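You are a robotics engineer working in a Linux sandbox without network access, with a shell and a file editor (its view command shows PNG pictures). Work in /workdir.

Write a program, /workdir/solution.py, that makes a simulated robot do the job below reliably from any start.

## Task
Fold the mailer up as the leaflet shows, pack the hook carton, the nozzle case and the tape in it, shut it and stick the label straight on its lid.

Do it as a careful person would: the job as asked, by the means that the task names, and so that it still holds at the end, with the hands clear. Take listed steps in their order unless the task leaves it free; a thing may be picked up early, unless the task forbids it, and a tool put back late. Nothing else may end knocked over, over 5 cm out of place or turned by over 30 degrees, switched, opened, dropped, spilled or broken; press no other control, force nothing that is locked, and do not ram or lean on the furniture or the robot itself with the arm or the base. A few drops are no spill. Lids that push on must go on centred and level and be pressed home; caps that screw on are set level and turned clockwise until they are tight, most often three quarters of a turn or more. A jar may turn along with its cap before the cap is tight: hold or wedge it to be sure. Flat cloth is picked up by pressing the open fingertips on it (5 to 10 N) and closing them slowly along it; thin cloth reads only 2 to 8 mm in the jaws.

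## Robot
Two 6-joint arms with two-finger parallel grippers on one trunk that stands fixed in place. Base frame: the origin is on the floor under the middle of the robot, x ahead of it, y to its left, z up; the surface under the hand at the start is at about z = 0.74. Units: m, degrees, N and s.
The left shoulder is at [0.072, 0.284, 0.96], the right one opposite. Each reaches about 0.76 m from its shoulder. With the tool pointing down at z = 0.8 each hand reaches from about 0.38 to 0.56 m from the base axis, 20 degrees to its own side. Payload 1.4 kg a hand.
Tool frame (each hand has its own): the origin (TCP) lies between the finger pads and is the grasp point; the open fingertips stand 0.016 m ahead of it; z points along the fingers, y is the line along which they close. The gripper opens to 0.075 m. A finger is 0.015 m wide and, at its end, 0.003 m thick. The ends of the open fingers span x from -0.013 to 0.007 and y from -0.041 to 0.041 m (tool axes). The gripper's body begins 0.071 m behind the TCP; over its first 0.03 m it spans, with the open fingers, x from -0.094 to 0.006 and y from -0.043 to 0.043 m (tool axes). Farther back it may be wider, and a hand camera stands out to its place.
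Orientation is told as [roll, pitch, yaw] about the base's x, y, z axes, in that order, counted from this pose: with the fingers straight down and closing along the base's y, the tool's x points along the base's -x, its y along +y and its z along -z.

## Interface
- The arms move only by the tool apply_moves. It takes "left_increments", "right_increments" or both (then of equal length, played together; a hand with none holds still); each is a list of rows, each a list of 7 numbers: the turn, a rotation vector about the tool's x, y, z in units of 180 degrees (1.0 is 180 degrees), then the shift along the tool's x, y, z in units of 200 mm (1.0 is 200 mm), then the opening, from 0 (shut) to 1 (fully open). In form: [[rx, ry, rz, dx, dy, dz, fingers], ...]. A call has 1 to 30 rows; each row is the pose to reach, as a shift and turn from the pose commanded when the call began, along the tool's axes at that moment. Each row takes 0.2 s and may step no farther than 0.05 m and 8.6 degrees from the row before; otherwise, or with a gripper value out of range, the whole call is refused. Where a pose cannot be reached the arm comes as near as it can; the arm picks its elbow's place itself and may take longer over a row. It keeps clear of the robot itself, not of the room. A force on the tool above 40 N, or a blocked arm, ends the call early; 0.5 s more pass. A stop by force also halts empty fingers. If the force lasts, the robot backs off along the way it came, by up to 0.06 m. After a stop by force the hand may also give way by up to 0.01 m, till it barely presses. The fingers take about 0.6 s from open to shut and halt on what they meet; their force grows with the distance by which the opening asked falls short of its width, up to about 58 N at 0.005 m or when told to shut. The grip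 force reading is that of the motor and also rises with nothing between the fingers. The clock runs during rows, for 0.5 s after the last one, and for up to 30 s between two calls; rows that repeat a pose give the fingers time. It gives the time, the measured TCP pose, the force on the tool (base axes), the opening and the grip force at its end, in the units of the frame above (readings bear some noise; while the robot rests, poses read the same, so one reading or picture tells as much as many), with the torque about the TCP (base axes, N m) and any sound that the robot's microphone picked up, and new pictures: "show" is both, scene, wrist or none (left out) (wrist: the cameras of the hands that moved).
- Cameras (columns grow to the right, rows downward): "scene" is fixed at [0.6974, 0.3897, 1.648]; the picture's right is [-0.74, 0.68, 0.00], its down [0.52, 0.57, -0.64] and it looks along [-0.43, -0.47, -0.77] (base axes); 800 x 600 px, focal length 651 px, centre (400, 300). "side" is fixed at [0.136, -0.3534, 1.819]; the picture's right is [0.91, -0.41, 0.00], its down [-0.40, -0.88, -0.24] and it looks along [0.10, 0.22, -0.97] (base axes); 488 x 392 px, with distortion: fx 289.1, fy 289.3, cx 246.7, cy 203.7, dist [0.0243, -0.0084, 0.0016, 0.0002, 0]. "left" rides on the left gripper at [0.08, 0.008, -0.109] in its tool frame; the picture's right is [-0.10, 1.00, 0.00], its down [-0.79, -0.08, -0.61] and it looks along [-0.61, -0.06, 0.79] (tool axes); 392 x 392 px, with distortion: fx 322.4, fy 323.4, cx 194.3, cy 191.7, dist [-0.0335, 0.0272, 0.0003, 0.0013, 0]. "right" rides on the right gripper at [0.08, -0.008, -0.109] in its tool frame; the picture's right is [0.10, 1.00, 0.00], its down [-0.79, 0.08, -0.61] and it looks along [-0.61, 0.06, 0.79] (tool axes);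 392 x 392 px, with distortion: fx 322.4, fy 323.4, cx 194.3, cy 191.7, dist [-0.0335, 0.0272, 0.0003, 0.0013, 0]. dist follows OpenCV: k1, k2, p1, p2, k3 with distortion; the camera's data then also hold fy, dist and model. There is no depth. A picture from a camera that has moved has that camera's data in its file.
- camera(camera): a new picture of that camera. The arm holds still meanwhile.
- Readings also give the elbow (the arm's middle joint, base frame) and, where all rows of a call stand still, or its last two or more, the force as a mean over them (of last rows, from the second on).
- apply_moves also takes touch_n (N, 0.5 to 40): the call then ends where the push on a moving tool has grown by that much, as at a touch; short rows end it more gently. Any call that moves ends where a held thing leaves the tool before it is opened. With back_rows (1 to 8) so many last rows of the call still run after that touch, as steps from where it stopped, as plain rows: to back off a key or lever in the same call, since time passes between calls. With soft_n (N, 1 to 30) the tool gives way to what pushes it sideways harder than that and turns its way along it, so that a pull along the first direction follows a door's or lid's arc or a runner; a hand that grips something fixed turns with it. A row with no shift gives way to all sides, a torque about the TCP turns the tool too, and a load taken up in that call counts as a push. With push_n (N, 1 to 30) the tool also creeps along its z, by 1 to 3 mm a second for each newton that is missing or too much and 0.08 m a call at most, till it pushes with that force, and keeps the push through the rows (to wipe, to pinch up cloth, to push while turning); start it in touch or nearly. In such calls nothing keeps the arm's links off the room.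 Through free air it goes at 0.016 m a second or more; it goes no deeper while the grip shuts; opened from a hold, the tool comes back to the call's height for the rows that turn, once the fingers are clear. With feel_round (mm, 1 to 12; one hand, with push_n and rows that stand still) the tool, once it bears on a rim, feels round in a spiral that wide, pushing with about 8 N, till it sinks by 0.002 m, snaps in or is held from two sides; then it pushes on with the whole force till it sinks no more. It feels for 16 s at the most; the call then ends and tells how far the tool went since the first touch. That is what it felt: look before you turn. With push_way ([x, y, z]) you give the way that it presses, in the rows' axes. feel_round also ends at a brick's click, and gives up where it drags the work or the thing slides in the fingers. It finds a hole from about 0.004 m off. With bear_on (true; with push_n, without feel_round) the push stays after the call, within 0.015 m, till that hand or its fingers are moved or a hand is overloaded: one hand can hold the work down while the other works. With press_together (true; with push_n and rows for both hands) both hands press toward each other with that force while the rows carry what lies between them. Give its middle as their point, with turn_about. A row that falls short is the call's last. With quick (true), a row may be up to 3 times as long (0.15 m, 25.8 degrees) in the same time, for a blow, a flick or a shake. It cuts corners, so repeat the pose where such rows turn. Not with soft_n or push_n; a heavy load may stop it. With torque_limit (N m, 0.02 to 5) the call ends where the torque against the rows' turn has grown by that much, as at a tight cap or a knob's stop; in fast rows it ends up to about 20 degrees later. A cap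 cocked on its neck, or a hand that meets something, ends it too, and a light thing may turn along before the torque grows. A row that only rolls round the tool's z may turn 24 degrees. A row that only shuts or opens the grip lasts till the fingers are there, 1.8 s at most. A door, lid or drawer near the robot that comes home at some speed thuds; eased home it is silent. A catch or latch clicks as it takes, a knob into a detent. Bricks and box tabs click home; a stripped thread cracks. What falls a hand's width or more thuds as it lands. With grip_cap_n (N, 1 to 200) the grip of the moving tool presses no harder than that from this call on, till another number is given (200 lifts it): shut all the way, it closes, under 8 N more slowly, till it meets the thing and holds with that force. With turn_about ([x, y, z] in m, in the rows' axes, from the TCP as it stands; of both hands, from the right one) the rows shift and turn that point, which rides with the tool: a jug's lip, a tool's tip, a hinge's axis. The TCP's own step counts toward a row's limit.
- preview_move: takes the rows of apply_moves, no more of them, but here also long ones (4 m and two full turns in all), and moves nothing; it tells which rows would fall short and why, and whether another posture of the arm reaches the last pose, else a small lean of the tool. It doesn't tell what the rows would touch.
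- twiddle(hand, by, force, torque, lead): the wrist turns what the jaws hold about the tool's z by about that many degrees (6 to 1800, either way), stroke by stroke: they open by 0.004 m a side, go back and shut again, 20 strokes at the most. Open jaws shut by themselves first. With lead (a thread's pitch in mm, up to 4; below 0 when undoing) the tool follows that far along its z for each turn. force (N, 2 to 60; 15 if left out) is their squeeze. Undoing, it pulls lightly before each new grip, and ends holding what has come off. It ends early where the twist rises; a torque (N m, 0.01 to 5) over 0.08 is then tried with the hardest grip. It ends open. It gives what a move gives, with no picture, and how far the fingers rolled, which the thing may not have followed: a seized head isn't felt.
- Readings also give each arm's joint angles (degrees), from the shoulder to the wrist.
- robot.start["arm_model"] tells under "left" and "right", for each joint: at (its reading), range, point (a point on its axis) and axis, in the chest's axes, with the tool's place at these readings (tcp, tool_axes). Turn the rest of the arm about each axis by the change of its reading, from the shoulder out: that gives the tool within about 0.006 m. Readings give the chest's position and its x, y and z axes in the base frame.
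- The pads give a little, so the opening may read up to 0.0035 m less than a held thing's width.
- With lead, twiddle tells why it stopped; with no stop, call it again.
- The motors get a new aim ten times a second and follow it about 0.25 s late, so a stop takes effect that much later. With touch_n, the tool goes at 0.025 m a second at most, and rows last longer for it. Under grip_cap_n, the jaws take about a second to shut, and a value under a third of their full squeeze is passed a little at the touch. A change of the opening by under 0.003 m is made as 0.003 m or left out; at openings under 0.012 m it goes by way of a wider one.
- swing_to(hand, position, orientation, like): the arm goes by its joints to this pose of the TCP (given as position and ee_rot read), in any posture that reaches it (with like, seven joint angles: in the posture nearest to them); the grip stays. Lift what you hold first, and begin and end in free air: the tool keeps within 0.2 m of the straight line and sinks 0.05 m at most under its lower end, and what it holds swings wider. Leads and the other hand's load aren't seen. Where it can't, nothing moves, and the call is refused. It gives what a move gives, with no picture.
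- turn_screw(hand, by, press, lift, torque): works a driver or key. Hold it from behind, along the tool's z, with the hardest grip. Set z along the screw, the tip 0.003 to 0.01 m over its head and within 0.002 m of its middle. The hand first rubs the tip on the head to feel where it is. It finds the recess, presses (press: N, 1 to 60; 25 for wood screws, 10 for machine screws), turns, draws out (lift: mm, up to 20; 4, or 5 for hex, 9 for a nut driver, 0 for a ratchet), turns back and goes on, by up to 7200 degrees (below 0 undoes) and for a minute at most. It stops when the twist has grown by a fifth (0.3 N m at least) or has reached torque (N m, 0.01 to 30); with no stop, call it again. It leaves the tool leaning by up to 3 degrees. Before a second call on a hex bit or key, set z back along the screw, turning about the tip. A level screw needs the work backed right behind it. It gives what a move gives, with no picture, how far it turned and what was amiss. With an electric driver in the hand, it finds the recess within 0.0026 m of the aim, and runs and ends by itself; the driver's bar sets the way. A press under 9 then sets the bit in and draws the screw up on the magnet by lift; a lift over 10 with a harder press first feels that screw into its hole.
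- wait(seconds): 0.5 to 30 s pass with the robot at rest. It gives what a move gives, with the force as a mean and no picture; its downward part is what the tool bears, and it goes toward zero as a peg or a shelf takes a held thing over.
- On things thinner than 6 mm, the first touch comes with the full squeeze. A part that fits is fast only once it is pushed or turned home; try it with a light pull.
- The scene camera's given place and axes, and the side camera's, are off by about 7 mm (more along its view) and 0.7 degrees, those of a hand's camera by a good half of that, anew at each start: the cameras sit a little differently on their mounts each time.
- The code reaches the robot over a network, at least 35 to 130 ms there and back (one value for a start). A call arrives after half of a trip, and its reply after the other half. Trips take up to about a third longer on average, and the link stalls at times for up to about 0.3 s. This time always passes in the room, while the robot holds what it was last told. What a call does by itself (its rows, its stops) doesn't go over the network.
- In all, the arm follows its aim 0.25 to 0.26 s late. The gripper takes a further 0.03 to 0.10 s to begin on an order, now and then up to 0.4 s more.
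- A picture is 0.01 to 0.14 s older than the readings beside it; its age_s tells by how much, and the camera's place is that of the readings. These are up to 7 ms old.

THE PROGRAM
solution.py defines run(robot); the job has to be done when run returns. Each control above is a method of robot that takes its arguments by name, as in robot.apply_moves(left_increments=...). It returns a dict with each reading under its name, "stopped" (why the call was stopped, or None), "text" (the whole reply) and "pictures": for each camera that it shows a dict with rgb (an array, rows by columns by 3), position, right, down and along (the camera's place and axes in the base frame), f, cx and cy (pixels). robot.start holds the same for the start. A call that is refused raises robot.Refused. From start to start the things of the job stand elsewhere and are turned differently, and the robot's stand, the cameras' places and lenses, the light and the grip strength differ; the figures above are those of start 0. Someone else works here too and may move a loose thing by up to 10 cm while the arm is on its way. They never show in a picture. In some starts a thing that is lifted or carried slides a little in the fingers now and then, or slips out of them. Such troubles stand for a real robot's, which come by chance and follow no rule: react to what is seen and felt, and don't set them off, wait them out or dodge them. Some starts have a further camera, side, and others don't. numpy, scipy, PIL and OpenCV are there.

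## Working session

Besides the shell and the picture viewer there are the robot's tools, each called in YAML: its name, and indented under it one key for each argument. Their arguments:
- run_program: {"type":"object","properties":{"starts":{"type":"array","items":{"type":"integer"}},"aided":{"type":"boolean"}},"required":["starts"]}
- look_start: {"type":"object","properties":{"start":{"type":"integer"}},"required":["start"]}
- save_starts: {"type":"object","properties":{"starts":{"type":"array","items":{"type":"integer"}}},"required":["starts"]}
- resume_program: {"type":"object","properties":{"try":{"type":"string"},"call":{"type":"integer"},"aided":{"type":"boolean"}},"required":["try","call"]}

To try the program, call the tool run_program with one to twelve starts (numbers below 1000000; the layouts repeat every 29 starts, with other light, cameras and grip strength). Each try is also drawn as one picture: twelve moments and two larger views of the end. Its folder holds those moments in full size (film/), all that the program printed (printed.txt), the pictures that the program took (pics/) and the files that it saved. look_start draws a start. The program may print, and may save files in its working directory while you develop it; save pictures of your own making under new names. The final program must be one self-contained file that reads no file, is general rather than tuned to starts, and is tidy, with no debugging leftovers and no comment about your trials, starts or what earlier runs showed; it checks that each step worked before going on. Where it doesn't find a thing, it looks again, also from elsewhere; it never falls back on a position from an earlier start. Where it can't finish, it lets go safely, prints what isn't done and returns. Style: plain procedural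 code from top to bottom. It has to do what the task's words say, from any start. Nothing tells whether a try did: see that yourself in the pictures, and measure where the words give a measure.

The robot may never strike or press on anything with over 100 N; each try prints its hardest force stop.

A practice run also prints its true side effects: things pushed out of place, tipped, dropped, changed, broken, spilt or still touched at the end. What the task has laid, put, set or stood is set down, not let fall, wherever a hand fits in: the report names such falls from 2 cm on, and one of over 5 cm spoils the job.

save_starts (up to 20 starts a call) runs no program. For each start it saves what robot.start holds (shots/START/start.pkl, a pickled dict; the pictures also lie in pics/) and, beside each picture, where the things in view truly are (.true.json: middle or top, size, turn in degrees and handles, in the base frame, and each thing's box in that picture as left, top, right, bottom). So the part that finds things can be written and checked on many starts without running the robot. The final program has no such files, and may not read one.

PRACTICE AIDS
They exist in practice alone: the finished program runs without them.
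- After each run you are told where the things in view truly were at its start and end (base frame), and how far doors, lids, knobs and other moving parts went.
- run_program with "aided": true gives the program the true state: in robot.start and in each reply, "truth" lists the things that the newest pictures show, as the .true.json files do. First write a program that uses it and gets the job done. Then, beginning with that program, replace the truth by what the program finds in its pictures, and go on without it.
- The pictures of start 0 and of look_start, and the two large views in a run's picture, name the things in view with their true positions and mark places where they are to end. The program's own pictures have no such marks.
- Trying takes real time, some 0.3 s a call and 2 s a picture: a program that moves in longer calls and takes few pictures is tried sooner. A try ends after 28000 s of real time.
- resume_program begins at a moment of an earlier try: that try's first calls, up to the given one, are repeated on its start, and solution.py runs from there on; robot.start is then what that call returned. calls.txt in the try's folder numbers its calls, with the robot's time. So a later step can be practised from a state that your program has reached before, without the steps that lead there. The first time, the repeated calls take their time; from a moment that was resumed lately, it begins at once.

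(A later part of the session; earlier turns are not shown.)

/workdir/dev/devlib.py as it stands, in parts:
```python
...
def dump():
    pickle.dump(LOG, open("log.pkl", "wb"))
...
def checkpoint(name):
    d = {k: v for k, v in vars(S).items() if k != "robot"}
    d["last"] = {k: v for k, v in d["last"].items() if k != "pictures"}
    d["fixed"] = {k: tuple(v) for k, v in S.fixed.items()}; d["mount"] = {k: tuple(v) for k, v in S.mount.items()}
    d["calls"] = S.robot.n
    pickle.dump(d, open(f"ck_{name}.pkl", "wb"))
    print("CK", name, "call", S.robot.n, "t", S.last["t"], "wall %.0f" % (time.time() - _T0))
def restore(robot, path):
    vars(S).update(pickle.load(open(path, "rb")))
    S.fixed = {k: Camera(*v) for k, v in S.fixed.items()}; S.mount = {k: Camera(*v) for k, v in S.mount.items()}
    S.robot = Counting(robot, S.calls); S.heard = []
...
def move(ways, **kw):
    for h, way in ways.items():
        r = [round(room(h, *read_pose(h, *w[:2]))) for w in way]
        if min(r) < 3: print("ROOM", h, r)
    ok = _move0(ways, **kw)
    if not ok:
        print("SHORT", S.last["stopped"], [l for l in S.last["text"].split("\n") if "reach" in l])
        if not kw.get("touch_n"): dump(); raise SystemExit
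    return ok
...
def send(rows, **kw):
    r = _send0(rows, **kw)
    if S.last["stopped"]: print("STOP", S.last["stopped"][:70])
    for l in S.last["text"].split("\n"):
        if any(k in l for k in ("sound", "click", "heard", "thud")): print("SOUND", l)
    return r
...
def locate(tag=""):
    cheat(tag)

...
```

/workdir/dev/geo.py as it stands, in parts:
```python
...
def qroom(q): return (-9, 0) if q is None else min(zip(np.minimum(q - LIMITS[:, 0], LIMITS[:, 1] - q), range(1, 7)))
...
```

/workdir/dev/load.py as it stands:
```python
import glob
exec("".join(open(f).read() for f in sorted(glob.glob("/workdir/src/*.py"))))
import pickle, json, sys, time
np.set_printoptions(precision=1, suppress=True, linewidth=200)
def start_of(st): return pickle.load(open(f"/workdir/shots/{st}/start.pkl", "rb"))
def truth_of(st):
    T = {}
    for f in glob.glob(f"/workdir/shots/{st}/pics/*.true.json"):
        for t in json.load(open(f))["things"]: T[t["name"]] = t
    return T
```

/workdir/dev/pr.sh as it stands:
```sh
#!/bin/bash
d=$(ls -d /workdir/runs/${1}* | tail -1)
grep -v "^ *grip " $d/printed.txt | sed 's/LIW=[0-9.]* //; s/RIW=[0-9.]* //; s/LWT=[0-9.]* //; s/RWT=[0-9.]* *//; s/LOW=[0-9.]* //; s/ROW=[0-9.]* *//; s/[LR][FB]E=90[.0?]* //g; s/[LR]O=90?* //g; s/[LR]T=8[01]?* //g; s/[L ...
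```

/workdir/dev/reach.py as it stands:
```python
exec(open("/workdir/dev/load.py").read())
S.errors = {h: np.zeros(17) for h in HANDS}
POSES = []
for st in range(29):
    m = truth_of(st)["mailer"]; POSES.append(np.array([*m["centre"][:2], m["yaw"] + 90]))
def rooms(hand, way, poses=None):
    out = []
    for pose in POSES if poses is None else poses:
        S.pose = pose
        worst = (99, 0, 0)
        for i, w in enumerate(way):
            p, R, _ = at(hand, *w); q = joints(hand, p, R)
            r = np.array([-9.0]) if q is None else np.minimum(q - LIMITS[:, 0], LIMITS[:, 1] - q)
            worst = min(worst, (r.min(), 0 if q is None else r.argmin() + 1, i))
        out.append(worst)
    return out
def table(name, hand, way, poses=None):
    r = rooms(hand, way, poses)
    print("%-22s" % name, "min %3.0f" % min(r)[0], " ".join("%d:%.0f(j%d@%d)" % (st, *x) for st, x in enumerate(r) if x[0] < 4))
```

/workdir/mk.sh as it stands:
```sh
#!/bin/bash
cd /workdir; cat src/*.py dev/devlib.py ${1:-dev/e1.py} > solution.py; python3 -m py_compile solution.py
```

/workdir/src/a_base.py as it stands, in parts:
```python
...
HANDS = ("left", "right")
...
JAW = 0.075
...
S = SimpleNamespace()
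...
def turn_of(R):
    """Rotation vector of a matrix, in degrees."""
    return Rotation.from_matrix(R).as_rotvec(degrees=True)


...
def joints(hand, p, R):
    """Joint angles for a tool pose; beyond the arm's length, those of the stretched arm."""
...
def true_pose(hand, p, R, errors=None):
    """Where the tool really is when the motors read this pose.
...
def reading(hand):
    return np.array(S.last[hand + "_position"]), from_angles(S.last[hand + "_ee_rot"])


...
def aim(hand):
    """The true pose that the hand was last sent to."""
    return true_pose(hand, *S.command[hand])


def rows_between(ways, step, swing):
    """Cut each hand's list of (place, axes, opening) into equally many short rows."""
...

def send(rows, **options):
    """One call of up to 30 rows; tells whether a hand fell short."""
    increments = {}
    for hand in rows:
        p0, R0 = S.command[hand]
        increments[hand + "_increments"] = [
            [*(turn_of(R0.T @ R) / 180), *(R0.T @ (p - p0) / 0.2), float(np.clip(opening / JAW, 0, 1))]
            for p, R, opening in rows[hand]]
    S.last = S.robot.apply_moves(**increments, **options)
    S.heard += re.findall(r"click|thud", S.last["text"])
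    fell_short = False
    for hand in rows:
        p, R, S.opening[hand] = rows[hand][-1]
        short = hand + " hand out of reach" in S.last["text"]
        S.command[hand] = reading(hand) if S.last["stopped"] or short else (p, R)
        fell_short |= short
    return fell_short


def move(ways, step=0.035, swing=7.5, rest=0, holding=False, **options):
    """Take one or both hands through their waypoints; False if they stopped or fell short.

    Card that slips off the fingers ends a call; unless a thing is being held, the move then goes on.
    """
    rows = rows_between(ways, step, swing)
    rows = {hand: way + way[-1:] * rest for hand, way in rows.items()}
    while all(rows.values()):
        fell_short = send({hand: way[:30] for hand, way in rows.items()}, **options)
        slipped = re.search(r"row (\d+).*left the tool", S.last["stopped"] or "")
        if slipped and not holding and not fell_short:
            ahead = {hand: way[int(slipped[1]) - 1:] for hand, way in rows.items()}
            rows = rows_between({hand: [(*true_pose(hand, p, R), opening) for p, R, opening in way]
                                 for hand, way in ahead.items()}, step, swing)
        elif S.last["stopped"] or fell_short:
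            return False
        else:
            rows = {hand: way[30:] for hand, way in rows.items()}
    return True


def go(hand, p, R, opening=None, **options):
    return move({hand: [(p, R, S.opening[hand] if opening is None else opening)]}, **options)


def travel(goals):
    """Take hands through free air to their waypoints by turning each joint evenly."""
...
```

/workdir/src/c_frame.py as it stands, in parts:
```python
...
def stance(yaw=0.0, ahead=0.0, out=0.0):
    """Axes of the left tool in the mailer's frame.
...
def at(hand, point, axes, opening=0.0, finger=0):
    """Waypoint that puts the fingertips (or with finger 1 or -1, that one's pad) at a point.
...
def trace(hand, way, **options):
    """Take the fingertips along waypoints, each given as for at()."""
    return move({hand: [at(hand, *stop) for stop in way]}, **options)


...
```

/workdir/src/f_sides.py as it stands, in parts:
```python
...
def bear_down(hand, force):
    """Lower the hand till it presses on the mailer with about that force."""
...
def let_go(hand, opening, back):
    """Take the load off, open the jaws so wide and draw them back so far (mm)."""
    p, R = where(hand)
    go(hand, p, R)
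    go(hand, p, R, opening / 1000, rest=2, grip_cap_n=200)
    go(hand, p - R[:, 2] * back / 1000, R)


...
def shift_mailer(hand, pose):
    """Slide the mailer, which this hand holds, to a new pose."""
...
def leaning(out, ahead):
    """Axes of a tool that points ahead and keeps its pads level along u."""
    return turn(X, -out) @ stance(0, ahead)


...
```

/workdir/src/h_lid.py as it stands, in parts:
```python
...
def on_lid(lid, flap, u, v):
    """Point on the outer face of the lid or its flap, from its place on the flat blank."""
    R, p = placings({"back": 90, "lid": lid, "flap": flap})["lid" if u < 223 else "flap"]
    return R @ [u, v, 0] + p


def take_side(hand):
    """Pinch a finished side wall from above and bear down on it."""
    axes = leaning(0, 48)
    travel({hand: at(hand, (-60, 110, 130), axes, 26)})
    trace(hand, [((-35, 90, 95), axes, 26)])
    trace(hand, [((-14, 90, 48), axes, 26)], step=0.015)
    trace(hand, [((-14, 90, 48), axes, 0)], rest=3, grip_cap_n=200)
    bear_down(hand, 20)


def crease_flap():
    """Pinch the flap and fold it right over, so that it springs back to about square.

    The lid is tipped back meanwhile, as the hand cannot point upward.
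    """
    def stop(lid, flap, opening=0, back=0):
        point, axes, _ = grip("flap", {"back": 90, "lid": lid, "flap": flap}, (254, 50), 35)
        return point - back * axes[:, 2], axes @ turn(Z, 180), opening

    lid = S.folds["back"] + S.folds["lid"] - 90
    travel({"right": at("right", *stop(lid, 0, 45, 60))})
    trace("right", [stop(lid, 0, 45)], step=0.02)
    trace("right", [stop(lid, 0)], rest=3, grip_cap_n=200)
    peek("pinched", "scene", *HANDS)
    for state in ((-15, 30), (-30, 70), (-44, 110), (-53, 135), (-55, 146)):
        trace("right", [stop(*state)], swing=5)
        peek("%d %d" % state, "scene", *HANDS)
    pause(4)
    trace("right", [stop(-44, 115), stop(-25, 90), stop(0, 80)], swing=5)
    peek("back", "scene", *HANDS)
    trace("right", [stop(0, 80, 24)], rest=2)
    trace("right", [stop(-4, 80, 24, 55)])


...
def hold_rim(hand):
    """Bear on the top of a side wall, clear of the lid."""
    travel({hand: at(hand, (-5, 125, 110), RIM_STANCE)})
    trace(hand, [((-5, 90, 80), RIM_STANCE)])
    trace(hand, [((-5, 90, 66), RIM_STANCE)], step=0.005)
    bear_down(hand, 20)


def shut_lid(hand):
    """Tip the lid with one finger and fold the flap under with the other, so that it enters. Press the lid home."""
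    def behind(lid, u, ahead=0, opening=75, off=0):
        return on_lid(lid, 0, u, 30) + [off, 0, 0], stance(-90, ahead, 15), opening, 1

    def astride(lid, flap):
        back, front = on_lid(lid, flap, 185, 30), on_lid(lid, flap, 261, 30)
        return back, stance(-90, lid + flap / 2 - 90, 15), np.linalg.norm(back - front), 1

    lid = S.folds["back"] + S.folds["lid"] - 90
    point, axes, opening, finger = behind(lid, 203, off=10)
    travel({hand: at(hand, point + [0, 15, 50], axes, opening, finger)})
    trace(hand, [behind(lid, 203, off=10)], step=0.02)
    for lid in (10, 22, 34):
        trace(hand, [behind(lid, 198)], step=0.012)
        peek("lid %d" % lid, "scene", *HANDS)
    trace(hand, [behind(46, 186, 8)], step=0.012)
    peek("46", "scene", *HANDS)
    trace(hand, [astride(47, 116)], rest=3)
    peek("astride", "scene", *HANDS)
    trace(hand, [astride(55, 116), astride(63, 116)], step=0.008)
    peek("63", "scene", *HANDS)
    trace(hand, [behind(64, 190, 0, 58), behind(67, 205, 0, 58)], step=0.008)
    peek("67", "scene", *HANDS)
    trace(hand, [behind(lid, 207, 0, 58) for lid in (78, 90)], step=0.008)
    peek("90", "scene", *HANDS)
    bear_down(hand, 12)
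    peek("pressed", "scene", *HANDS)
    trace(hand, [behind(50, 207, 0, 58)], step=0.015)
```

resume_program:
  try: "087_start28"
  call: 343
  aided: true

```text
start 28: the program ran to its end; ended at 545 s after 99 calls; force stops 0; side effects: none; picture: runs/094_start28/film.png
truly, at the start (base frame, m): mailer middle [0.33, 0.002, 0.741], turned -86.0 degrees; hook carton middle [0.574, -0.285, 0.752], turned -83.0 degrees; mailer inside top [0.334, 0.002, 0.743], turned -86.0 degrees; nozzle case middle [0.494, -0.289, 0.752], turned -93.0 degrees; tape middle [0.414, -0.293, 0.752], turned 93.0 degrees; label middle [0.349, 0.374, 0.815], turned -88.0 degrees; mailer left outer wall middle [0.321, 0.127, 0.741], turned to -0.0 degrees (shut 90.0, open 0.0); mailer left wall top middle [0.319, 0.163, 0.741], turned to 0.0 degrees (shut 90.0, open 0.0); mailer left back ear middle [0.407, 0.121, 0.741], turned to 0.0 degrees (shut 90.0, open 0.0); mailer left front ear middle [0.237, 0.109, 0.741], turned to -0.0 degrees (shut 90.0, open 0.0); mailer left inner wall middle [0.316, 0.198, 0.741], turned to 0.0 degrees (shut 90.0, open 0.0); mailer back wall middle [0.416, 0.007, 0.741], turned to -0.0 degrees (shut 90.0, open 0.0); mailer front wall middle [0.244, -0.004, 0.741], turned to 0.0 degrees (shut 90.0, open 0.0); mailer left lid wing middle [0.494, 0.119, 0.741], turned to 0.0 degrees (shut 90.0, open 0.0); mailer lid middle [0.501, 0.013, 0.741], turned to -0.0 degrees (shut 90.0, open 0.0); mailer right outer wall middle [0.338, -0.124, 0.741], turned to -0.0 degrees (shut 90.0, open 0.0)
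truly, at the end (base frame, m): mailer middle [0.477, -0.008, 0.741], turned -70.0 degrees; hook carton middle [0.463, 0.041, 0.751], turned 15.0 degrees; mailer inside top [0.48, -0.007, 0.743], turned -70.0 degrees; nozzle case middle [0.477, -0.002, 0.751], turned 15.0 degrees; tape middle [0.498, -0.054, 0.751], turned 111.0 degrees; label middle [0.349, 0.374, 0.815], turned -88.0 degrees; mailer left wall top middle [0.446, 0.076, 0.807], turned to 79.9 degrees (shut 90.0, open 0.0); mailer left outer wall middle [0.445, 0.079, 0.774], turned to 89.7 degrees (shut 90.0, open 0.0); mailer left inner wall middle [0.447, 0.073, 0.776], turned to 99.4 degrees (shut 90.0, open 0.0); mailer left lid wing middle [0.489, 0.086, 0.863], turned to 83.6 degrees (shut 90.0, open 0.0); mailer front wall middle [0.426, -0.027, 0.774], turned to 89.5 degrees (shut 90.0, open 0.0); mailer lid middle [0.539, 0.014, 0.857], turned to -13.7 degrees (shut 90.0, open 0.0); mailer back wall middle [0.527, 0.01, 0.774], turned to 89.8 degrees (shut 90.0, open 0.0); mailer right wall top middle [0.507, -0.093, 0.807], turned to 81.6 degrees (shut 90.0, open 0.0); mailer tuck flap middle [0.526, 0.01, 0.92], turned to 80.0 degrees (shut 90.0, open 0.0); mailer right lid wing middle [0.547, -0.073, 0.863], turned to 83.4 degrees (shut 90.0, open 0.0)
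truly, parts that move: mailer left outer wall turns from 90 (shut) to 0 (open) degrees: -0 at the start, -0 to 90.3 on the way, 89.7 at the end; mailer left wall top turns from 90 (shut) to 0 (open) degrees: 0 at the start, 0 to 80.4 on the way, 79.9 at the end; mailer left back ear turns from 90 (shut) to 0 (open) degrees: 0 at the start, 0 to 0 on the way, 0 at the end; mailer left front ear turns from 90 (shut) to 0 (open) degrees: -0 at the start, -0 to -0 on the way, -0 at the end; mailer left inner wall turns from 90 (shut) to 0 (open) degrees: 0 at the start, 0 to 100.3 on the way, 99.4 at the end; mailer back wall turns from 90 (shut) to 0 (open) degrees: -0 at the start, -0 to 90.9 on the way, 89.8 at the end; mailer front wall turns from 90 (shut) to 0 (open) degrees: 0 at the start, 0 to 89.5 on the way, 89.5 at the end; mailer left lid wing turns from 90 (shut) to 0 (open) degrees: 0 at the start, 0 to 147.8 on the way, 83.6 at the end
0.3 0.1] F [ 2.6  0.8 -0.5] op 75.0 
       grip 0.0
lid 34 BW=89.8 FW=89.5 LIW=99.4 LLW=83.6 LOW=89.7 LWT=79.9 L=-13.7 RIW=97.7 RLW=83.4 RWT=81.6 TF=80.0
     l tip [-0.5 90.2 75.8] lag [3.5 0.2 9.8] rot [-0.5 -1.9  0.8] F [-0.5  0.2  0.3] op 0.0 
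       grip 40.8
     r tip [-28.1 -30.1 132.6] lag [-1.4 -0.1 -0.1] rot [0.2 0.4 0.1] F [4.9 2.6 0.2] op 75.0 
       grip 0.0
46 BW=89.8 FW=89.5 LIW=99.4 LLW=83.6 LOW=89.7 LWT=79.9 L=-13.7 RIW=97.7 RLW=83.4 RWT=81.6 TF=80.0
     l tip [-0.5 90.2 75.8] lag [3.5 0.2 9.8] rot [-0.5 -1.9  0.8] F [-0.3  0.7  0.7] op 0.0 
       grip 40.6
     r tip [-32.  -29.5 109.1] lag [-1.3  0.5  0.4] rot [0.3 0.2 0. ] F [4.5 4.  0.3] op 75.0 
       grip 0.1
astride BW=89.8 FW=89.5 LIW=99.4 LLW=83.6 LOW=89.7 LWT=79.9 L=-13.7 RIW=97.7 RLW=83.4 RWT=81.6 TF=80.0
     l tip [-0.5 90.2 75.7] lag [3.5 0.2 9.7] rot [-0.5 -1.9  0.8] F [-1.4  0.5  1.3] op 0.0 
       grip 40.9
     r tip [-16.  -28.8 107.3] lag [-1.7  1.2  0.4] rot [0.4 0.4 0.1] F [1.1 1.3 0.1] op 42.9 
       grip 0.3
63 BW=89.8 FW=89.5 LIW=99.4 LLW=83.6 LOW=89.7 LWT=79.9 L=-13.7 RIW=97.7 RLW=83.4 ROW=89.6 RWT=81.6
     l tip [-0.5 90.1 75.7] lag [3.5 0.1 9.7] rot [-0.5 -1.9  0.8] F [-0.9  0.7  0.1] op 0.0 
       grip 40.9
     r tip [-23.5 -28.5  86.3] lag [-0.6  1.5 -0.2] rot [0.3 0.2 0. ] F [ 3.   2.3 -0.4] op 42.9 
       grip 0.0
67 BW=89.8 FW=89.5 LIW=99.4 LLW=83.6 LOW=89.7 LWT=79.9 L=-13.7 RIW=97.7 ROW=89.6 RWT=81.6 TF=80.0
     l tip [-0.5 90.1 75.7] lag [3.5 0.1 9.7] rot [-0.5 -1.9  0.8] F [-0.3  0.4  0.7] op 0.0 
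       grip 40.8
     r tip [-54.7 -29.5 101.3] lag [-0.6  0.5  0.1] rot [0.3 0.2 0. ] F [4.4 3.9 0.8] op 57.9 
       grip 0.2
90 BW=89.8 FW=89.5 LIW=99.4 LLW=83.6 LOW=89.7 LWT=79.9 L=-13.7 RIW=97.7 ROW=89.6 RWT=81.6 TF=80.0
     l tip [-0.6 90.1 75.6] lag [3.4 0.1 9.6] rot [-0.5 -1.9  0.8] F [-0.3 -0.5  0.7] op 0.0 
       grip 40.9
     r tip [-64.5 -28.8  69.6] lag [-1.   1.2  2.1] rot [0.6 0.1 0.2] F [-1.1 -1.5  1.6] op 57.9 
       grip 0.1
pressed BW=89.8 FW=89.5 LIW=99.4 LLW=83.6 LOW=89.7 LWT=79.9 L=-13.7 RIW=97.7 ROW=89.6 RWT=81.6 TF=80.0
     l tip [-0.7 90.1 75.6] lag [3.3 0.1 9.6] rot [-0.5 -1.9  0.8] F [ 0.7 -0.2  0.1] op 0.0 
       grip 41.0
     r tip [-65.  -28.3  58.8] lag [-1.5  1.7  2.4] rot [0.6 0.1 0.3] F [-0.6  0.   0.9] op 57.9 
       grip 0.1
shut t544 moved [39.  -7.3] 20 tilt 0 LFE=90? LO=90 LT=80 LI=99 RFE=90? RO=90? RT=82 RI=98 back=90 lid=-14 flap=80 RBE=90? RW=83 front=90 LBE=90? LW=84
CK n call 442 t 544.3 wall 237
```

```bash
cd /workdir && dev/pr.sh 094 | head -60; python3 dev/show.py 094
```

```text
 t436 moved [0. 0.] 0 tilt 0 back=91 lid=-9 flap=78 RW=-16 front=89? LBE=90?
taken t443 moved [ 3.1 -5. ] -1 tilt 0 LI=100 back=91 lid=-9 flap=78 RW=-16 front=89 LBE=90?
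shifted t448 moved [ 6.3 -2.1] 0 tilt 0 LI=100 back=91 lid=-9 flap=78 RW=-16 front=89 LBE=90?
square FW=89.4 L=-7.9 RLW=95.7 TF=78.1
 r tip [ 25.1 -78.5 129.8] lag [-0.4 0.1 1.5] rot [ 0.1 -0.1 0.2] F [-1.9 -2.4 1.8] op 2.1 
creased t464 moved [ 2. -1.] 0 tilt 0 LI=100 back=90 lid=-9? flap=78? RW=50 front=90 LBE=90?
in FW=89.5 L=-9.7 RLW=118.8 TF=78.1
 r tip [ 51.6 -64. 113.7] lag [ 1.1 -5. -3. ] rot [-1.1 0.1 -0.3] F [ 4.1 -2.8 -0.5] op 28.2 
STOP stopped in row 5 (right hand): the held thing left the tool; the comma
squeezed FW=89.5 L=-8.7 RLW=152.2 TF=78.1
 r tip [ 60.2 -60.6 113.7] lag [ 1.8 -2.6 -1.7] rot [-0.8 -0.3 -0.4] F [-0.1 -2.1 -0.1] op 10.8 
right wing t474 moved [2. 2.] 1 tilt 0 LI=100 back=90 lid=-9? flap=78? RW=84 front=90 LBE=90?
swapped t488 moved [5.1 5.9] 1 tilt 0 RT=82 back=90 lid=-9 flap=78? RW=84 front=90 LBE=90?
square FW=89.5 LLW=96.2 L=-8.4 RLW=83.7 TF=78.1
 l tip [ 28.5 80.6 138.9] lag [ 2.3 2. 10.3] rot [-0.1 -1.9 0.3] F [-2.9 1.1 2.3] op 2.1 
creased t504 moved [ 2.9 -2.1] -1 tilt 0 RT=82 back=90 lid=-9? flap=78? RW=84 front=90 LW=50
in FW=89.5 LLW=117.2 L=-11.1 RLW=83.6 TF=78.1
 l tip [ 55.7 65.9 123.5] lag [5.2 6.9 6.8] rot [ 0.6 -1.8 1.5] F [3.9 4.8 0.6] op 28.2 
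squeezed FW=89.5 LLW=147.8 L=-9.8 RLW=83.6 TF=78.1
 l tip [ 62.3 63. 123.6] lag [4.8 5. 8. ] rot [ 0.5 -1.9 1.6] F [1.8 2.3 0.4] op 13.8 
left wing t513 moved [ 2.9 -3.1] -1 tilt 0 RT=82 back=90 lid=-10 flap=78? RW=84 front=90 LW=84
CK l call 407 t 513.1 wall 193
rim t522 moved [-1. 0.] 0 tilt 0 RT=82 back=90 lid=-10 flap=78 RW=84 front=90 LW=84
CK m call 415 t 521.6 wall 209
ROOM right [63, 48, 23, -11]
lid 10 BW=89.8 FW=89.5 LLW=83.6 L=-13.7 RLW=83.4 TF=80.0
 l tip [-0.4 90.2 75.9] lag [3.6 0.2 9.9] rot [-0.5 -1.9 0.8] F [-1.2 1. 0.6] op 0.0 
 r tip [ 2.9 -30.2 144.4] lag [-1.3 -0.2 -0.1] rot [0.4 0.3 0.1] F [ 3.5 2.2 -0.2] op 75.0 
lid 22 BW=89.8 FW=89.5 LLW=83.6 L=-13.7 RLW=83.4 TF=80.0
 l tip [-0.5 90.2 75.9] lag [3.5 0.2 9.9] rot [-0.5 -1.9 0.8] F [-0.7 -0.2 0.8] op 0.0 
 r tip [-12.5 -30.2 139.7] lag [-0.6 -0.2 -0.5] rot [0.3 0.3 0.1] F [ 2.6 0.8 -0.5] op 75.0 
lid 34 BW=89.8 FW=89.5 LLW=83.6 L=-13.7 RLW=83.4 TF=80.0
 l tip [-0.5 90.2 75.8] lag [3.5 0.2 9.8] rot [-0.5 -1.9 0.8] F [-0.5 0.2 0.3] op 0.0 
 r tip [-28.1 -30.1 132.6] lag [-1.4 -0.1 -0.1] rot [0.2 0.4 0.1] F [4.9 2.6 0.2] op 75.0 
46 BW=89.8 FW=89.5 LLW=83.6 L=-13.7 RLW=83.4 TF=80.0
 l tip [-0.5 90.2 75.8] lag [3.5 0.2 9.8] rot [-0.5 -1.9 0.8] F [-0.3 0.7 0.7] op 0.0 
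 r tip [-32. -29.5 109.1] lag [-1.3 0.5 0.4] rot [0.3 0.2 0. ] F [4.5 4. 0.3] op 75.0 
astride BW=89.8 FW=89.5 LLW=83.6 L=-13.7 RLW=83.4 TF=80.0
 l tip [-0.5 90.2 75.7] lag [3.5 0.2 9.7] rot [-0.5 -1.9 0.8] F [-1.4 0.5 1.3] op 0.0 
 r tip [-16. -28.8 107.3] lag [-1.7 1.2 0.4] rot [0.4 0.4 0.1] F [1.1 1.3 0.1] op 42.9 
63 BW=89.8 FW=89.5 LLW=83.6 L=-13.7 RLW=83.4 
 l tip [-0.5 90.1 75.7] lag [3.5 0.1 9.7] rot [-0.5 -1.9 0.8] F [-0.9 0.7 0.1] op 0.0 
 r tip [-23.5 -28.5 86.3] lag [-0.6 1.5 -0.2] rot [0.3 0.2 0. ] F [ 3. 2.3 -0.4] op 42.9 
67 BW=89.8 FW=89.5 LLW=83.6 L=-13.7 TF=80.0
 l tip [-0.5 90.1 75.7] lag [3.5 0.1 9.7] rot [-0.5 -1.9 0.8] F [-0.3 0.4 0.7] op 0.0 
 r tip [-54.7 -29.5 101.3] lag [-0.6 0.5 0.1] rot [0.3 0.2 0. ] F [4.4 3.9 0.8] op 57.9 
90 BW=89.8 FW=89.5 LLW=83.6 L=-13.7 TF=80.0
 l tip [-0.6 90.1 75.6] lag [3.4 0.1 9.6] rot [-0.5 -1.9 0.8] F [-0.3 -0.5 0.7] op 0.0 
 r tip [-64.5 -28.8 69.6] lag [-1. 1.2 2.1] rot [0.6 0.1 0.2] F [-1.1 -1.5 1.6] op 57.9 
pressed BW=89.8 FW=89.5 LLW=83.6 L=-13.7 TF=80.0
 l tip [-0.7 90.1 75.6] lag [3.3 0.1 9.6] rot [-0.5 -1.9 0.8] F [ 0.7 -0.2 0.1] op 0.0 
 r tip [-65. -28.3 58.8] lag [-1.5 1.7 2.4] rot [0.6 0.1 0.3] F [-0.6 0. 0.9] op 57.9 
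shut t544 moved [39. -7.3] 20 tilt 0 RT=82 back=90 lid=-14 flap=80 RW=83 front=90 LW=84
CK n call 442 t 544.3 wall 237
[(0, '', 'scene'), (1, '', 'side'), (2, 'taken', 'scene'), (3, 'taken', 'side'), (4, 'shifted', 'scene'), (5, 'shifted', 'side'), (6, 'square', 'scene'), (7, 'creased', 'scene'), (8, 'creased', 'side'), (9, 'in', 'scene'), (10, 'squeezed', 'scene'), (11, 'right wing', 'scene'), (12, 'right wing', 'side'), (13, 'swapped', 'scene'), (14, 'swapped', 'side'), (15, 'square', 'scene'), (16, 'creased', 'scene'), (17, 'creased', 'side'), (18, 'in', 'scene'), (19, 'squeezed', 'scene'), (20, 'left wing', 'scene'), (21, 'left wing', 'side'), (22, 'rim', 'scene'), (23, 'rim', 'side'), (24, 'lid 10', 'scene'), (25, 'lid 22', 'scene'), (26, 'lid 34', 'scene'), (27, '46', 'scene'), (28, 'astride', 'scene'), (29, '63', 'scene'), (30, '67', 'scene'), (31, '90', 'scene'), (32, 'pressed', 'scene'), (33, 'shut', 'scene'), (34, 'shut', 'side')]
```

```bash
cd /workdir && grep -h -i "left the tool" runs/*/calls.txt runs/*/printed.txt | cut -c1-400 | sort | uniq -c | sort -rn | head -8; sed -n 370,378p runs/094_start28/calls.txt | cut -c1-250; python3 - <<'EOF'
import pickle
import types,sys
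sys.path.insert(0,"/workdir")
d = pickle.load(open("/workdir/runs/094_start28/ck_l.pkl","rb"))
print(d["last"].keys()); print(d["last"]["text"][:1500])
EOF
```

```text
      1 STOP stopped in row 5 (right hand): the held thing left the tool; the comma
      1 SHORT stopped in row 4 (right hand): the held thing left the tool; the commanded pose is now the measured one []
      1 SHORT stopped in row 2 (left hand): the held thing left the tool; the commanded pose is now the measured one []
370 467.3 s apply_moves
371 469.5 s apply_moves
372 469.6 s camera
373 471.4 s apply_moves
374 472.6 s apply_moves
375 472.7 s camera
376 474.5 s apply_moves
377 474.6 s camera
378 474.7 s camera
dict_keys(['stopped', 'text', 't', 'left_position', 'left_ee_rot', 'left_ft_force', 'left_wrist_torque', 'left_opening', 'left_grip_force', 'left_joint angles', 'left_elbow', 'right_position', 'right_ee_rot', 'right_ft_force', 'right_wrist_torque', 'right_opening', 'right_grip_force', 'right_joint angles', 'right_elbow', "left joints allow a turn about the tool's z of", 'chest position', 'chest axes', 'truth'])
t: 513.1
left_position: [0.4877, 0.137, 0.871]
left_ee_rot: [-1.5, -67.7, -88.7]
left_ft_force: [-3.0, -1.6, -0.1]
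left_wrist_torque: [0.01, 0.0, 0.03]
left_opening: 0.0363
left_grip_force: 0.1
left_joint angles: [3.4, 41.2, 0.0, 88.6, 42.9, 22.5, -81.4]
left_elbow: [0.253, 0.2879, 1.1589]
right_position: [0.4098, -0.0853, 0.8063]
right_ee_rot: [-0.7, -52.7, 0.1]
right_ft_force: [-0.3, -1.2, 5.6]
right_wrist_torque: [-0.16, 0.12, -0.05]
right_opening: 0.0087
right_grip_force: 56.7
right_joint angles: [41.6, 24.3, 0.0, 134.0, -22.4, 122.4, 28.4]
right_elbow: [0.1558, -0.215, 1.2011]
left joints allow a turn about the tool's z of: [30.0, -210.0]
chest position: [-0.0001, 0.0001, 0.96]
chest axes: [[1.0, 0.0, 0.0001], [0.0, 1.0, 0.0], [-0.0001, 0.0, 1.0]]
```

```bash
cd /workdir && python3 - <<'EOF'
s = open("src/a_base.py").read()
a, b = s.index("def send("), s.index("def go(")
s = s[:a] + '''def send(rows, **options):
    """One call of up to 30 rows. Tells why it stopped early, if it did."""
    increments = {}
    for hand in rows:
        p0, R0 = S.command[hand]
        increments[hand + "_increments"] = [
            [*(turn_of(R0.T @ R) / 180), *(R0.T @ (p - p0) / 0.2), float(np.clip(opening / JAW, 0, 1))]
            for p, R, opening in rows[hand]]
    S.last = S.robot.apply_moves(**increments, **options)
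    S.heard += re.findall(r"click|thud", S.last["text"])
    stopped = S.last["stopped"]
    for hand in rows:
        p, R, S.opening[hand] = rows[hand][-1]
        short = hand + " hand out of reach" in S.last["text"]
        S.command[hand] = reading(hand) if S.last["stopped"] or short else (p, R)
        stopped = "out of reach" if short else stopped
    if S.last["stopped"]:
        # A stop also takes the load off the idle hand, which may be holding the mailer down.
        for hand in set(HANDS) - set(rows):
            before, S.command[hand] = aim(hand), reading(hand)
            if np.linalg.norm(before[0] - aim(hand)[0]) > 0.004 and "left the tool" in stopped:
                send(rows_between({hand: [(*before, S.opening[hand])]}, 0.01, 5))
    return stopped


def move(ways, step=0.035, swing=7.5, rest=0, holding=False, **options):
    """Take one or both hands through their waypoints; False if they stopped or fell short.

    Card that slips off the fingers ends a call; unless a thing is being held, the move then goes on.
    """
    rows = rows_between(ways, step, swing)
    rows = {hand: way + way[-1:] * rest for hand, way in rows.items()}
    while all(rows.values()):
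        S.stopped = send({hand: way[:30] for hand, way in rows.items()}, **options)
        slipped = re.search(r"row (\\d+).*left the tool", S.stopped or "")
        if slipped and not holding:
            ahead = {hand: way[int(slipped[1]) - 1:] for hand, way in rows.items()}
            rows = rows_between({hand: [(*true_pose(hand, p, R), opening) for p, R, opening in way]
                                 for hand, way in ahead.items()}, step, swing)
        elif S.stopped:
            return False
        else:
            rows = {hand: way[30:] for hand, way in rows.items()}
    return True


''' + s[b:]
open("src/a_base.py", "w").write(s)
s = open("dev/devlib.py").read()
s = s.replace('''    if S.last["stopped"]: print("STOP", S.last["stopped"][:70])''', '''    if r: print("STOP", r[:70])''').replace('print("SHORT", S.last["stopped"]', 'print("SHORT", S.stopped')
open("dev/devlib.py", "w").write(s)
s = open("src/h_lid.py").read()
a, b = s.index('    lid = S.folds["back"] + S.folds["lid"] - 90\n    point, axes, opening, finger = behind'), s.index("    for lid in (10, 22, 34)")
s = s[:a] + '''    lid = S.folds["back"] + S.folds["lid"] - 90
    point, axes, opening, finger = behind(lid, 203, off=9)
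    trace(hand, [((-55, 135, 120), leaning(10, 40), 26)])
    travel({hand: at(hand, point + [0, 100, 0], stance(-90, 5, 28), opening, finger)})
    trace(hand, [(point, axes, opening, finger)], step=0.02)
''' + s[b:]
open("src/h_lid.py", "w").write(s)
EOF
cat > dev/t11.py <<'EOF'
exec(open("/workdir/dev/geo.py").read())
def behind(lid, u, ahead=0, opening=75, off=0):
    return on_lid(lid, 0, u, 30) + [off, 0, 0], stance(-90, ahead, 15), opening, 1
for x in (0.38, 0.40, 0.42, 0.43):
  for y in (-0.05, 0, 0.05):
    S.pose = np.array([x, y, 0]); p, A, o, f = behind(-10, 203, off=9)
    print(x, y, *["%4.0f(%d)" % qroom(joints("right", *at("right", *w)[:2])) for w in (((-55, 135, 120), leaning(10, 40), 26), (p + [0, 100, 0], stance(-90, 5, 28), o, f), (p, A, o, f), (p, stance(-90, 8, 25), o, f), behind(22, 198))])
EOF
python3 dev/t11.py
cat > dev/e3.py <<'EOF'
def run(robot):
    restore(robot, "/workdir/runs/094_start28/ck_l.pkl")
    S.command["left"] = reading("left")
    locate()
    shift_mailer("right", (0.39, 0, 0)); bear_down("right", 15); locate("shifted")
    hold_rim("left")
    let_go("right", 26, 70)
    locate("rim"); checkpoint("m")
    shut_lid("right")
    locate("shut"); checkpoint("n")
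    dump()
EOF
./mk.sh dev/e3.py
```

```text
0.38 -0.05   22(3)   40(4)   27(4)   47(4)   35(4)
0.38 0   27(3)   43(4)   24(4)   47(4)   33(4)
0.38 0.05   35(3)   45(4)   19(4)   45(4)   30(4)
0.4 -0.05   25(3)   38(4)   24(4)   45(4)   33(4)
0.4 0   30(3)   41(4)   21(4)   44(4)   31(4)
0.4 0.05   38(3)   42(4)   14(4)   42(4)   27(4)
0.42 -0.05   29(3)   36(4)   21(4)   43(4)   31(4)
0.42 0   34(3)   38(4)   17(4)   42(4)   28(4)
0.42 0.05   41(3)   40(4)   -2(3)   39(4)   24(4)
0.43 -0.05   31(3)   35(4)   19(4)   41(4)   29(4)
0.43 0   36(3)   37(4)   14(4)   40(4)   27(4)
0.43 0.05   42(3)   38(4)  -11(3)   37(4)   22(4)
```

resume_program:
  try: "094_start28"
  call: 407
  aided: true

```text
start 28: the program ran to its end; ended at 527 s after 15 calls; force stops 0; side effects: order box left roll is still touched; picture: runs/095_start28/film.png
truly, at the start (base frame, m): mailer middle [0.33, 0.002, 0.741], turned -86.0 degrees; hook carton middle [0.574, -0.285, 0.752], turned -83.0 degrees; mailer inside top [0.334, 0.002, 0.743], turned -86.0 degrees; nozzle case middle [0.494, -0.289, 0.752], turned -93.0 degrees; tape middle [0.414, -0.293, 0.752], turned 93.0 degrees; label middle [0.349, 0.374, 0.815], turned -88.0 degrees; mailer left outer wall middle [0.321, 0.127, 0.741], turned to -0.0 degrees (shut 90.0, open 0.0); mailer left wall top middle [0.319, 0.163, 0.741], turned to 0.0 degrees (shut 90.0, open 0.0); mailer left back ear middle [0.407, 0.121, 0.741], turned to 0.0 degrees (shut 90.0, open 0.0); mailer left front ear middle [0.237, 0.109, 0.741], turned to -0.0 degrees (shut 90.0, open 0.0); mailer left inner wall middle [0.316, 0.198, 0.741], turned to 0.0 degrees (shut 90.0, open 0.0); mailer back wall middle [0.416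, 0.007, 0.741], turned to -0.0 degrees (shut 90.0, open 0.0); mailer front wall middle [0.244, -0.004, 0.741], turned to 0.0 degrees (shut 90.0, open 0.0); mailer left lid wing middle [0.494, 0.119, 0.741], turned to 0.0 degrees (shut 90.0, open 0.0); mailer lid middle [0.501, 0.013, 0.741], turned to -0.0 degrees (shut 90.0, open 0.0); mailer right outer wall middle [0.338, -0.124, 0.741], turned to -0.0 degrees (shut 90.0, open 0.0)
truly, at the end (base frame, m): mailer middle [0.398, 0.001, 0.741], turned -90.0 degrees; hook carton middle [0.401, 0.052, 0.751], turned -5.0 degrees; mailer inside top [0.402, 0.001, 0.743], turned -90.0 degrees; nozzle case middle [0.399, 0.008, 0.751], turned -5.0 degrees; tape middle [0.401, -0.049, 0.751], turned 92.0 degrees; label middle [0.349, 0.374, 0.815], turned -88.0 degrees; mailer left wall top middle [0.397, 0.09, 0.807], turned to 80.5 degrees (shut 90.0, open 0.0); mailer left inner wall middle [0.397, 0.087, 0.776], turned to 98.8 degrees (shut 90.0, open 0.0); mailer left outer wall middle [0.397, 0.094, 0.774], turned to 90.4 degrees (shut 90.0, open 0.0); mailer left lid wing middle [0.437, 0.086, 0.862], turned to 83.7 degrees (shut 90.0, open 0.0); mailer right front ear middle [0.368, -0.089, 0.773], turned to 89.5 degrees (shut 90.0, open 0.0); mailer right wall top middle [0.399, -0.089, 0.807], turned to 81.6 degrees (shut 90.0, open 0.0); mailer right inner wall middle [0.399, -0.086, 0.776], turned to 97.7 degrees (shut 90.0, open 0.0); mailer right outer wall middle [0.399, -0.093, 0.774], turned to 89.6 degrees (shut 90.0, open 0.0); mailer front wall middle [0.344, 0.0, 0.774], turned to 89.5 degrees (shut 90.0, open 0.0); mailer right lid wing middle [0.438, -0.083, 0.862], turned to 83.6 degrees (shut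 90.0, open 0.0)
truly, parts that move: mailer left outer wall turns from 90 (shut) to 0 (open) degrees: -0 at the start, -0 to 90.4 on the way, 90.4 at the end; mailer left wall top turns from 90 (shut) to 0 (open) degrees: 0 at the start, 0 to 80.5 on the way, 80.5 at the end; mailer left back ear turns from 90 (shut) to 0 (open) degrees: 0 at the start, 0 to 0 on the way, 0 at the end; mailer left front ear turns from 90 (shut) to 0 (open) degrees: -0 at the start, -0 to -0 on the way, -0 at the end; mailer left inner wall turns from 90 (shut) to 0 (open) degrees: 0 at the start, 0 to 100.3 on the way, 98.8 at the end; mailer back wall turns from 90 (shut) to 0 (open) degrees: -0 at the start, -0 to 90.9 on the way, 90 at the end; mailer front wall turns from 90 (shut) to 0 (open) degrees: 0 at the start, 0 to 89.5 on the way, 89.5 at the end; mailer left lid wing turns from 90 (shut) to 0 (open) degrees: 0 at the start, 0 to 147.8 on the way, 83.7 at the end
 t513 moved [0. 0.] 0 tilt 0 LFE=90? LO=90 LT=80 LI=99 RFE=90? RO=90 RT=82 RI=98 back=90 lid=-10? flap=78? RBE=90? RW=84 front=90 LBE=90? LW=84
shifted t517 moved [0.3 2.9] 1 tilt 0 LFE=90? LO=90 LT=80 LI=99? RFE=90? RO=90 RT=82 RI=98 back=90 lid=-10 flap=78? RBE=90? RW=84 front=90 LBE=90? LW=84
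STOP out of reach
SHORT out of reach ["right hand out of reach, approached as far as the arm can: row 2 (row 2: the arm would meet the robot's body; short by 0.012 m and 0.0 degrees)"]
```

```bash
cd /workdir && dev/pr.sh 095 | head -60; python3 dev/show.py 095
```

```text
 t513 moved [0. 0.] 0 tilt 0 RT=82 back=90 lid=-10? flap=78? RW=84 front=90 LW=84
shifted t517 moved [0.3 2.9] 1 tilt 0 RT=82 back=90 lid=-10 flap=78? RW=84 front=90 LW=84
STOP out of reach
SHORT out of reach ["right hand out of reach, approached as far as the arm can: row 2 (row 2: the arm would meet the robot's body; short by 
[(0, '', 'scene'), (1, '', 'side'), (2, 'shifted', 'scene'), (3, 'shifted', 'side')]
```

```bash
cd /workdir && python3 - <<'EOF'
s = open("src/h_lid.py").read()
s = s.replace('''def crease_flap''', '''def leave_side(hand):
    let_go(hand, 26, 0)
    trace(hand, [((-26, 90, 82), leaning(0, 44), 26), ((-32, 135, 110), leaning(15, 30), 26)], step=0.025)


def crease_flap''')
s = s.replace('''    trace(hand, [((-55, 135, 120), leaning(10, 40), 26)])
''', '')
s = s.replace("at(hand, (-60, 110, 130), axes, 26)})", "at(hand, (-32, 135, 110), leaning(15, 30), 26)})").replace("trace(hand, [((-35, 90, 95), axes, 26)])", "trace(hand, [((-26, 90, 84), leaning(0, 44), 26)])")
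s = s.replace("return on_lid(lid, 0, u, 30) + [off, 0, 0], stance(-90, ahead, 15), opening, 1", "return on_lid(lid, 0, u, 30) + [off, 0, 0], stance(-90, ahead, 22), opening, 1").replace("stance(-90, lid + flap / 2 - 90, 15)", "stance(-90, lid + flap / 2 - 90, 22)")
open("src/h_lid.py", "w").write(s)
EOF
sed -i 's/let_go("right", 26, 70)/leave_side("right")/; s/(0.39, 0, 0)/(0.40, 0, 0)/' dev/e3.py; ./mk.sh dev/e3.py
```

```text
(no output)
```

resume_program:
  try: "094_start28"
  call: 407
  aided: true

```text
start 28: the program ran to its end; ended at 548 s after 41 calls; force stops 0; side effects: order box lid is still touched; order box flap is still touched; order box left dust is still touched; order box left roll is still touched; order box left inner is still touched; picture: runs/096_start28/film.png
truly, at the start (base frame, m): mailer middle [0.33, 0.002, 0.741], turned -86.0 degrees; hook carton middle [0.574, -0.285, 0.752], turned -83.0 degrees; mailer inside top [0.334, 0.002, 0.743], turned -86.0 degrees; nozzle case middle [0.494, -0.289, 0.752], turned -93.0 degrees; tape middle [0.414, -0.293, 0.752], turned 93.0 degrees; label middle [0.349, 0.374, 0.815], turned -88.0 degrees; mailer left outer wall middle [0.321, 0.127, 0.741], turned to -0.0 degrees (shut 90.0, open 0.0); mailer left wall top middle [0.319, 0.163, 0.741], turned to 0.0 degrees (shut 90.0, open 0.0); mailer left back ear middle [0.407, 0.121, 0.741], turned to 0.0 degrees (shut 90.0, open 0.0); mailer left front ear middle [0.237, 0.109, 0.741], turned to -0.0 degrees (shut 90.0, open 0.0); mailer left inner wall middle [0.316, 0.198, 0.741], turned to 0.0 degrees (shut 90.0, open 0.0); mailer back wall middle [0.416, 0.007, 0.741], turned to -0.0 degrees (shut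 90.0, open 0.0); mailer front wall middle [0.244, -0.004, 0.741], turned to 0.0 degrees (shut 90.0, open 0.0); mailer left lid wing middle [0.494, 0.119, 0.741], turned to 0.0 degrees (shut 90.0, open 0.0); mailer lid middle [0.501, 0.013, 0.741], turned to -0.0 degrees (shut 90.0, open 0.0); mailer right outer wall middle [0.338, -0.124, 0.741], turned to -0.0 degrees (shut 90.0, open 0.0)
truly, at the end (base frame, m): mailer middle [0.35, -0.002, 0.752], turned -95.0 degrees; hook carton middle [0.36, 0.051, 0.756], turned -10.0 degrees; mailer inside top [0.354, -0.002, 0.753], turned -95.0 degrees; nozzle case middle [0.352, 0.004, 0.761], turned -10.0 degrees; tape middle [0.349, -0.054, 0.766], turned 84.0 degrees; label middle [0.349, 0.374, 0.815], turned -88.0 degrees; mailer left wall top middle [0.357, 0.093, 0.808], turned to 82.6 degrees (shut 90.0, open 0.0); mailer right lid wing middle [0.37, -0.078, 0.878], turned to 83.4 degrees (shut 90.0, open 0.0); mailer left lid wing middle [0.386, 0.083, 0.862], turned to 100.9 degrees (shut 90.0, open 0.0); mailer lid middle [0.402, 0.004, 0.87], turned to -0.6 degrees (shut 90.0, open 0.0); mailer left outer wall middle [0.358, 0.094, 0.775], turned to 89.6 degrees (shut 90.0, open 0.0); mailer tuck flap middle [0.373, 0.012, 0.924], turned to 85.0 degrees (shut 90.0, open 0.0); mailer right wall top middle [0.34, -0.085, 0.825], turned to 81.6 degrees (shut 90.0, open 0.0); mailer back wall middle [0.403, -0.004, 0.786], turned to 89.9 degrees (shut 90.0, open 0.0); mailer right inner wall middle [0.341, -0.085, 0.793], turned to 97.7 degrees (shut 90.0, open 0.0); mailer right outer wall middle [0.34, -0.092, 0.793], turned to 89.6 degrees (shut 90.0, open 0.0)
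truly, parts that move: mailer left outer wall turns from 90 (shut) to 0 (open) degrees: -0 at the start, -0 to 90.4 on the way, 89.6 at the end; mailer left wall top turns from 90 (shut) to 0 (open) degrees: 0 at the start, 0 to 82.6 on the way, 82.6 at the end; mailer left back ear turns from 90 (shut) to 0 (open) degrees: 0 at the start, 0 to 0 on the way, 0 at the end; mailer left front ear turns from 90 (shut) to 0 (open) degrees: -0 at the start, -0 to -0 on the way, -0 at the end; mailer left inner wall turns from 90 (shut) to 0 (open) degrees: 0 at the start, 0 to 0 on the way, 0 at the end; mailer back wall turns from 90 (shut) to 0 (open) degrees: -0 at the start, -0 to 91.2 on the way, 89.9 at the end; mailer front wall turns from 90 (shut) to 0 (open) degrees: 0 at the start, 0 to 89.5 on the way, 89.5 at the end; mailer left lid wing turns from 90 (shut) to 0 (open) degrees: 0 at the start, 0 to 103.3 on the way, 100.9 at the end
   grip 0.0
lid 34 BW=91.2 FW=89.5 LLW=84.0 LOW=89.6 LWT=82.5 L=10.4 RIW=97.7 RLW=83.5 ROW=89.6 RWT=81.6 TF=78.1
     l tip [-5.9 85.6 68.2] lag [ 0.1 -4.4  5.1] rot [-0.9  0.4 -0.1] F [-0.2  0.6  2.2] op 0.0 
       grip 41.3
     r tip [-21.5 -28.5 134.1] lag [5.2 1.5 1.3] rot [ 0.3 -1.3  0.1] F [5.  1.3 0.3] op 75.0 
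       grip 0.0
46 BW=91.2 FW=89.5 LLW=83.8 LOW=89.6 LWT=82.5 L=9.2 RFE=89.5 RIW=97.7 RLW=83.5 ROW=89.6 RWT=81.6 TF=78.1
     l tip [-5.1 86.  67.8] lag [ 0.9 -4.   4.8] rot [-0.8  0.3  0.1] F [-0.9 -0.5  4.6] op 0.0 
       grip 41.9
     r tip [-26.3 -28.7 110.3] lag [4.4 1.3 1.6] rot [ 0.7 -1.  -0.1] F [2.4 0.8 2.5] op 75.0 
       grip 0.0
astride BW=91.1 FW=89.5 LLW=98.3 LOW=89.6 LWT=82.5 L=7.9 RFE=89.5 RIW=97.7 RLW=83.4 ROW=89.6 RWT=81.6 TF=83.6
     l tip [-6.5 88.3 66. ] lag [-0.6 -1.7  2.9] rot [-0.2  0.5  0.1] F [0.7 0.7 2.9] op 0.0 
       grip 40.7
     r tip [-11.4 -29.  111.4] lag [2.9 1.  4.5] rot [ 0.6 -0.9 -0.6] F [1.9 0.9 3.2] op 54.6 
       grip 57.6
63 BW=91.0 FW=89.5 LLW=100.0 LOW=89.6 LWT=82.5 L=17.0 RFE=89.5 RIW=97.7 RLW=83.4 ROW=89.6 RWT=81.6 TF=96.0
     l tip [-5.8 90.3 65.1] lag [0.2 0.3 2. ] rot [0.4 0.3 0.1] F [-0.3  1.4  1.7] op 0.0 
       grip 40.9
     r tip [ -6.1 -26.1 104.5] lag [16.8  3.9 18. ] rot [ 1.  -5.1 -1.3] F [-3.  -1.4 12.2] op 54.0 
       grip 56.7
67 BW=91.2 LLW=95.8 LOW=89.6 LWT=82.5 L=2.8 RFE=89.5 RIW=97.7 RLW=83.4 ROW=89.6 RWT=81.6 TF=81.5
     l tip [-9.8 89.2 64.9] lag [-3.8 -0.8  1.8] rot [-0.1  1.2 -0.2] F [-0.9  1.   3.7] op 0.0 
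       grip 40.5
     r tip [-37.5 -27.  104. ] lag [16.5  3.   2.8] rot [ 0.6 -3.7 -1. ] F [ 4.8  1.1 -0.7] op 58.5 
       grip 4.8
90 BW=88.5 LLW=102.2 LOW=89.6 LWT=82.5 L=16.6 RFE=89.5 RIW=97.7 RLW=83.4 ROW=89.6 RWT=81.6 TF=90.3
     l tip [-5.  87.3 66.1] lag [ 1.  -2.7  3.1] rot [-0.4  0.  -0.1] F [0.1 1.  1.1] op 0.0 
       grip 40.4
     r tip [-35.5 -29.5  87.4] lag [28.   0.5 19.9] rot [-0.5 -7.6 -1. ] F [-2.5 -5.8 30.2] op 59.4 
       grip 10.1
pressed BW=88.1 LLW=103.3 LOW=89.6 LWT=82.5 L=17.9 RFE=89.5 RIW=97.7 RLW=83.4 ROW=89.6 RWT=81.6 TF=90.3
     l tip [-5.  87.3 66.1] lag [ 1.  -2.7  3.1] rot [-0.4  0.  -0.1] F [0.1 1.  1.1] op 0.0 
       grip 40.4
     r tip [-35.5 -29.5  87.4] lag [28.   0.5 19.9] rot [-0.5 -7.6 -1. ] F [-2.5 -5.8 30.2] op 59.4 
       grip 10.1
shut t548 moved [-59.1  -1.6] -6 tilt 6 LFE=90? LO=90 LT=83 LI=99? RFE=90 RO=90 RT=82 RI=98 back=90 flap=85 RBE=90? RW=83 front=90? LBE=90? LW=101
CK n call 448 t 548.1 wall 77
```

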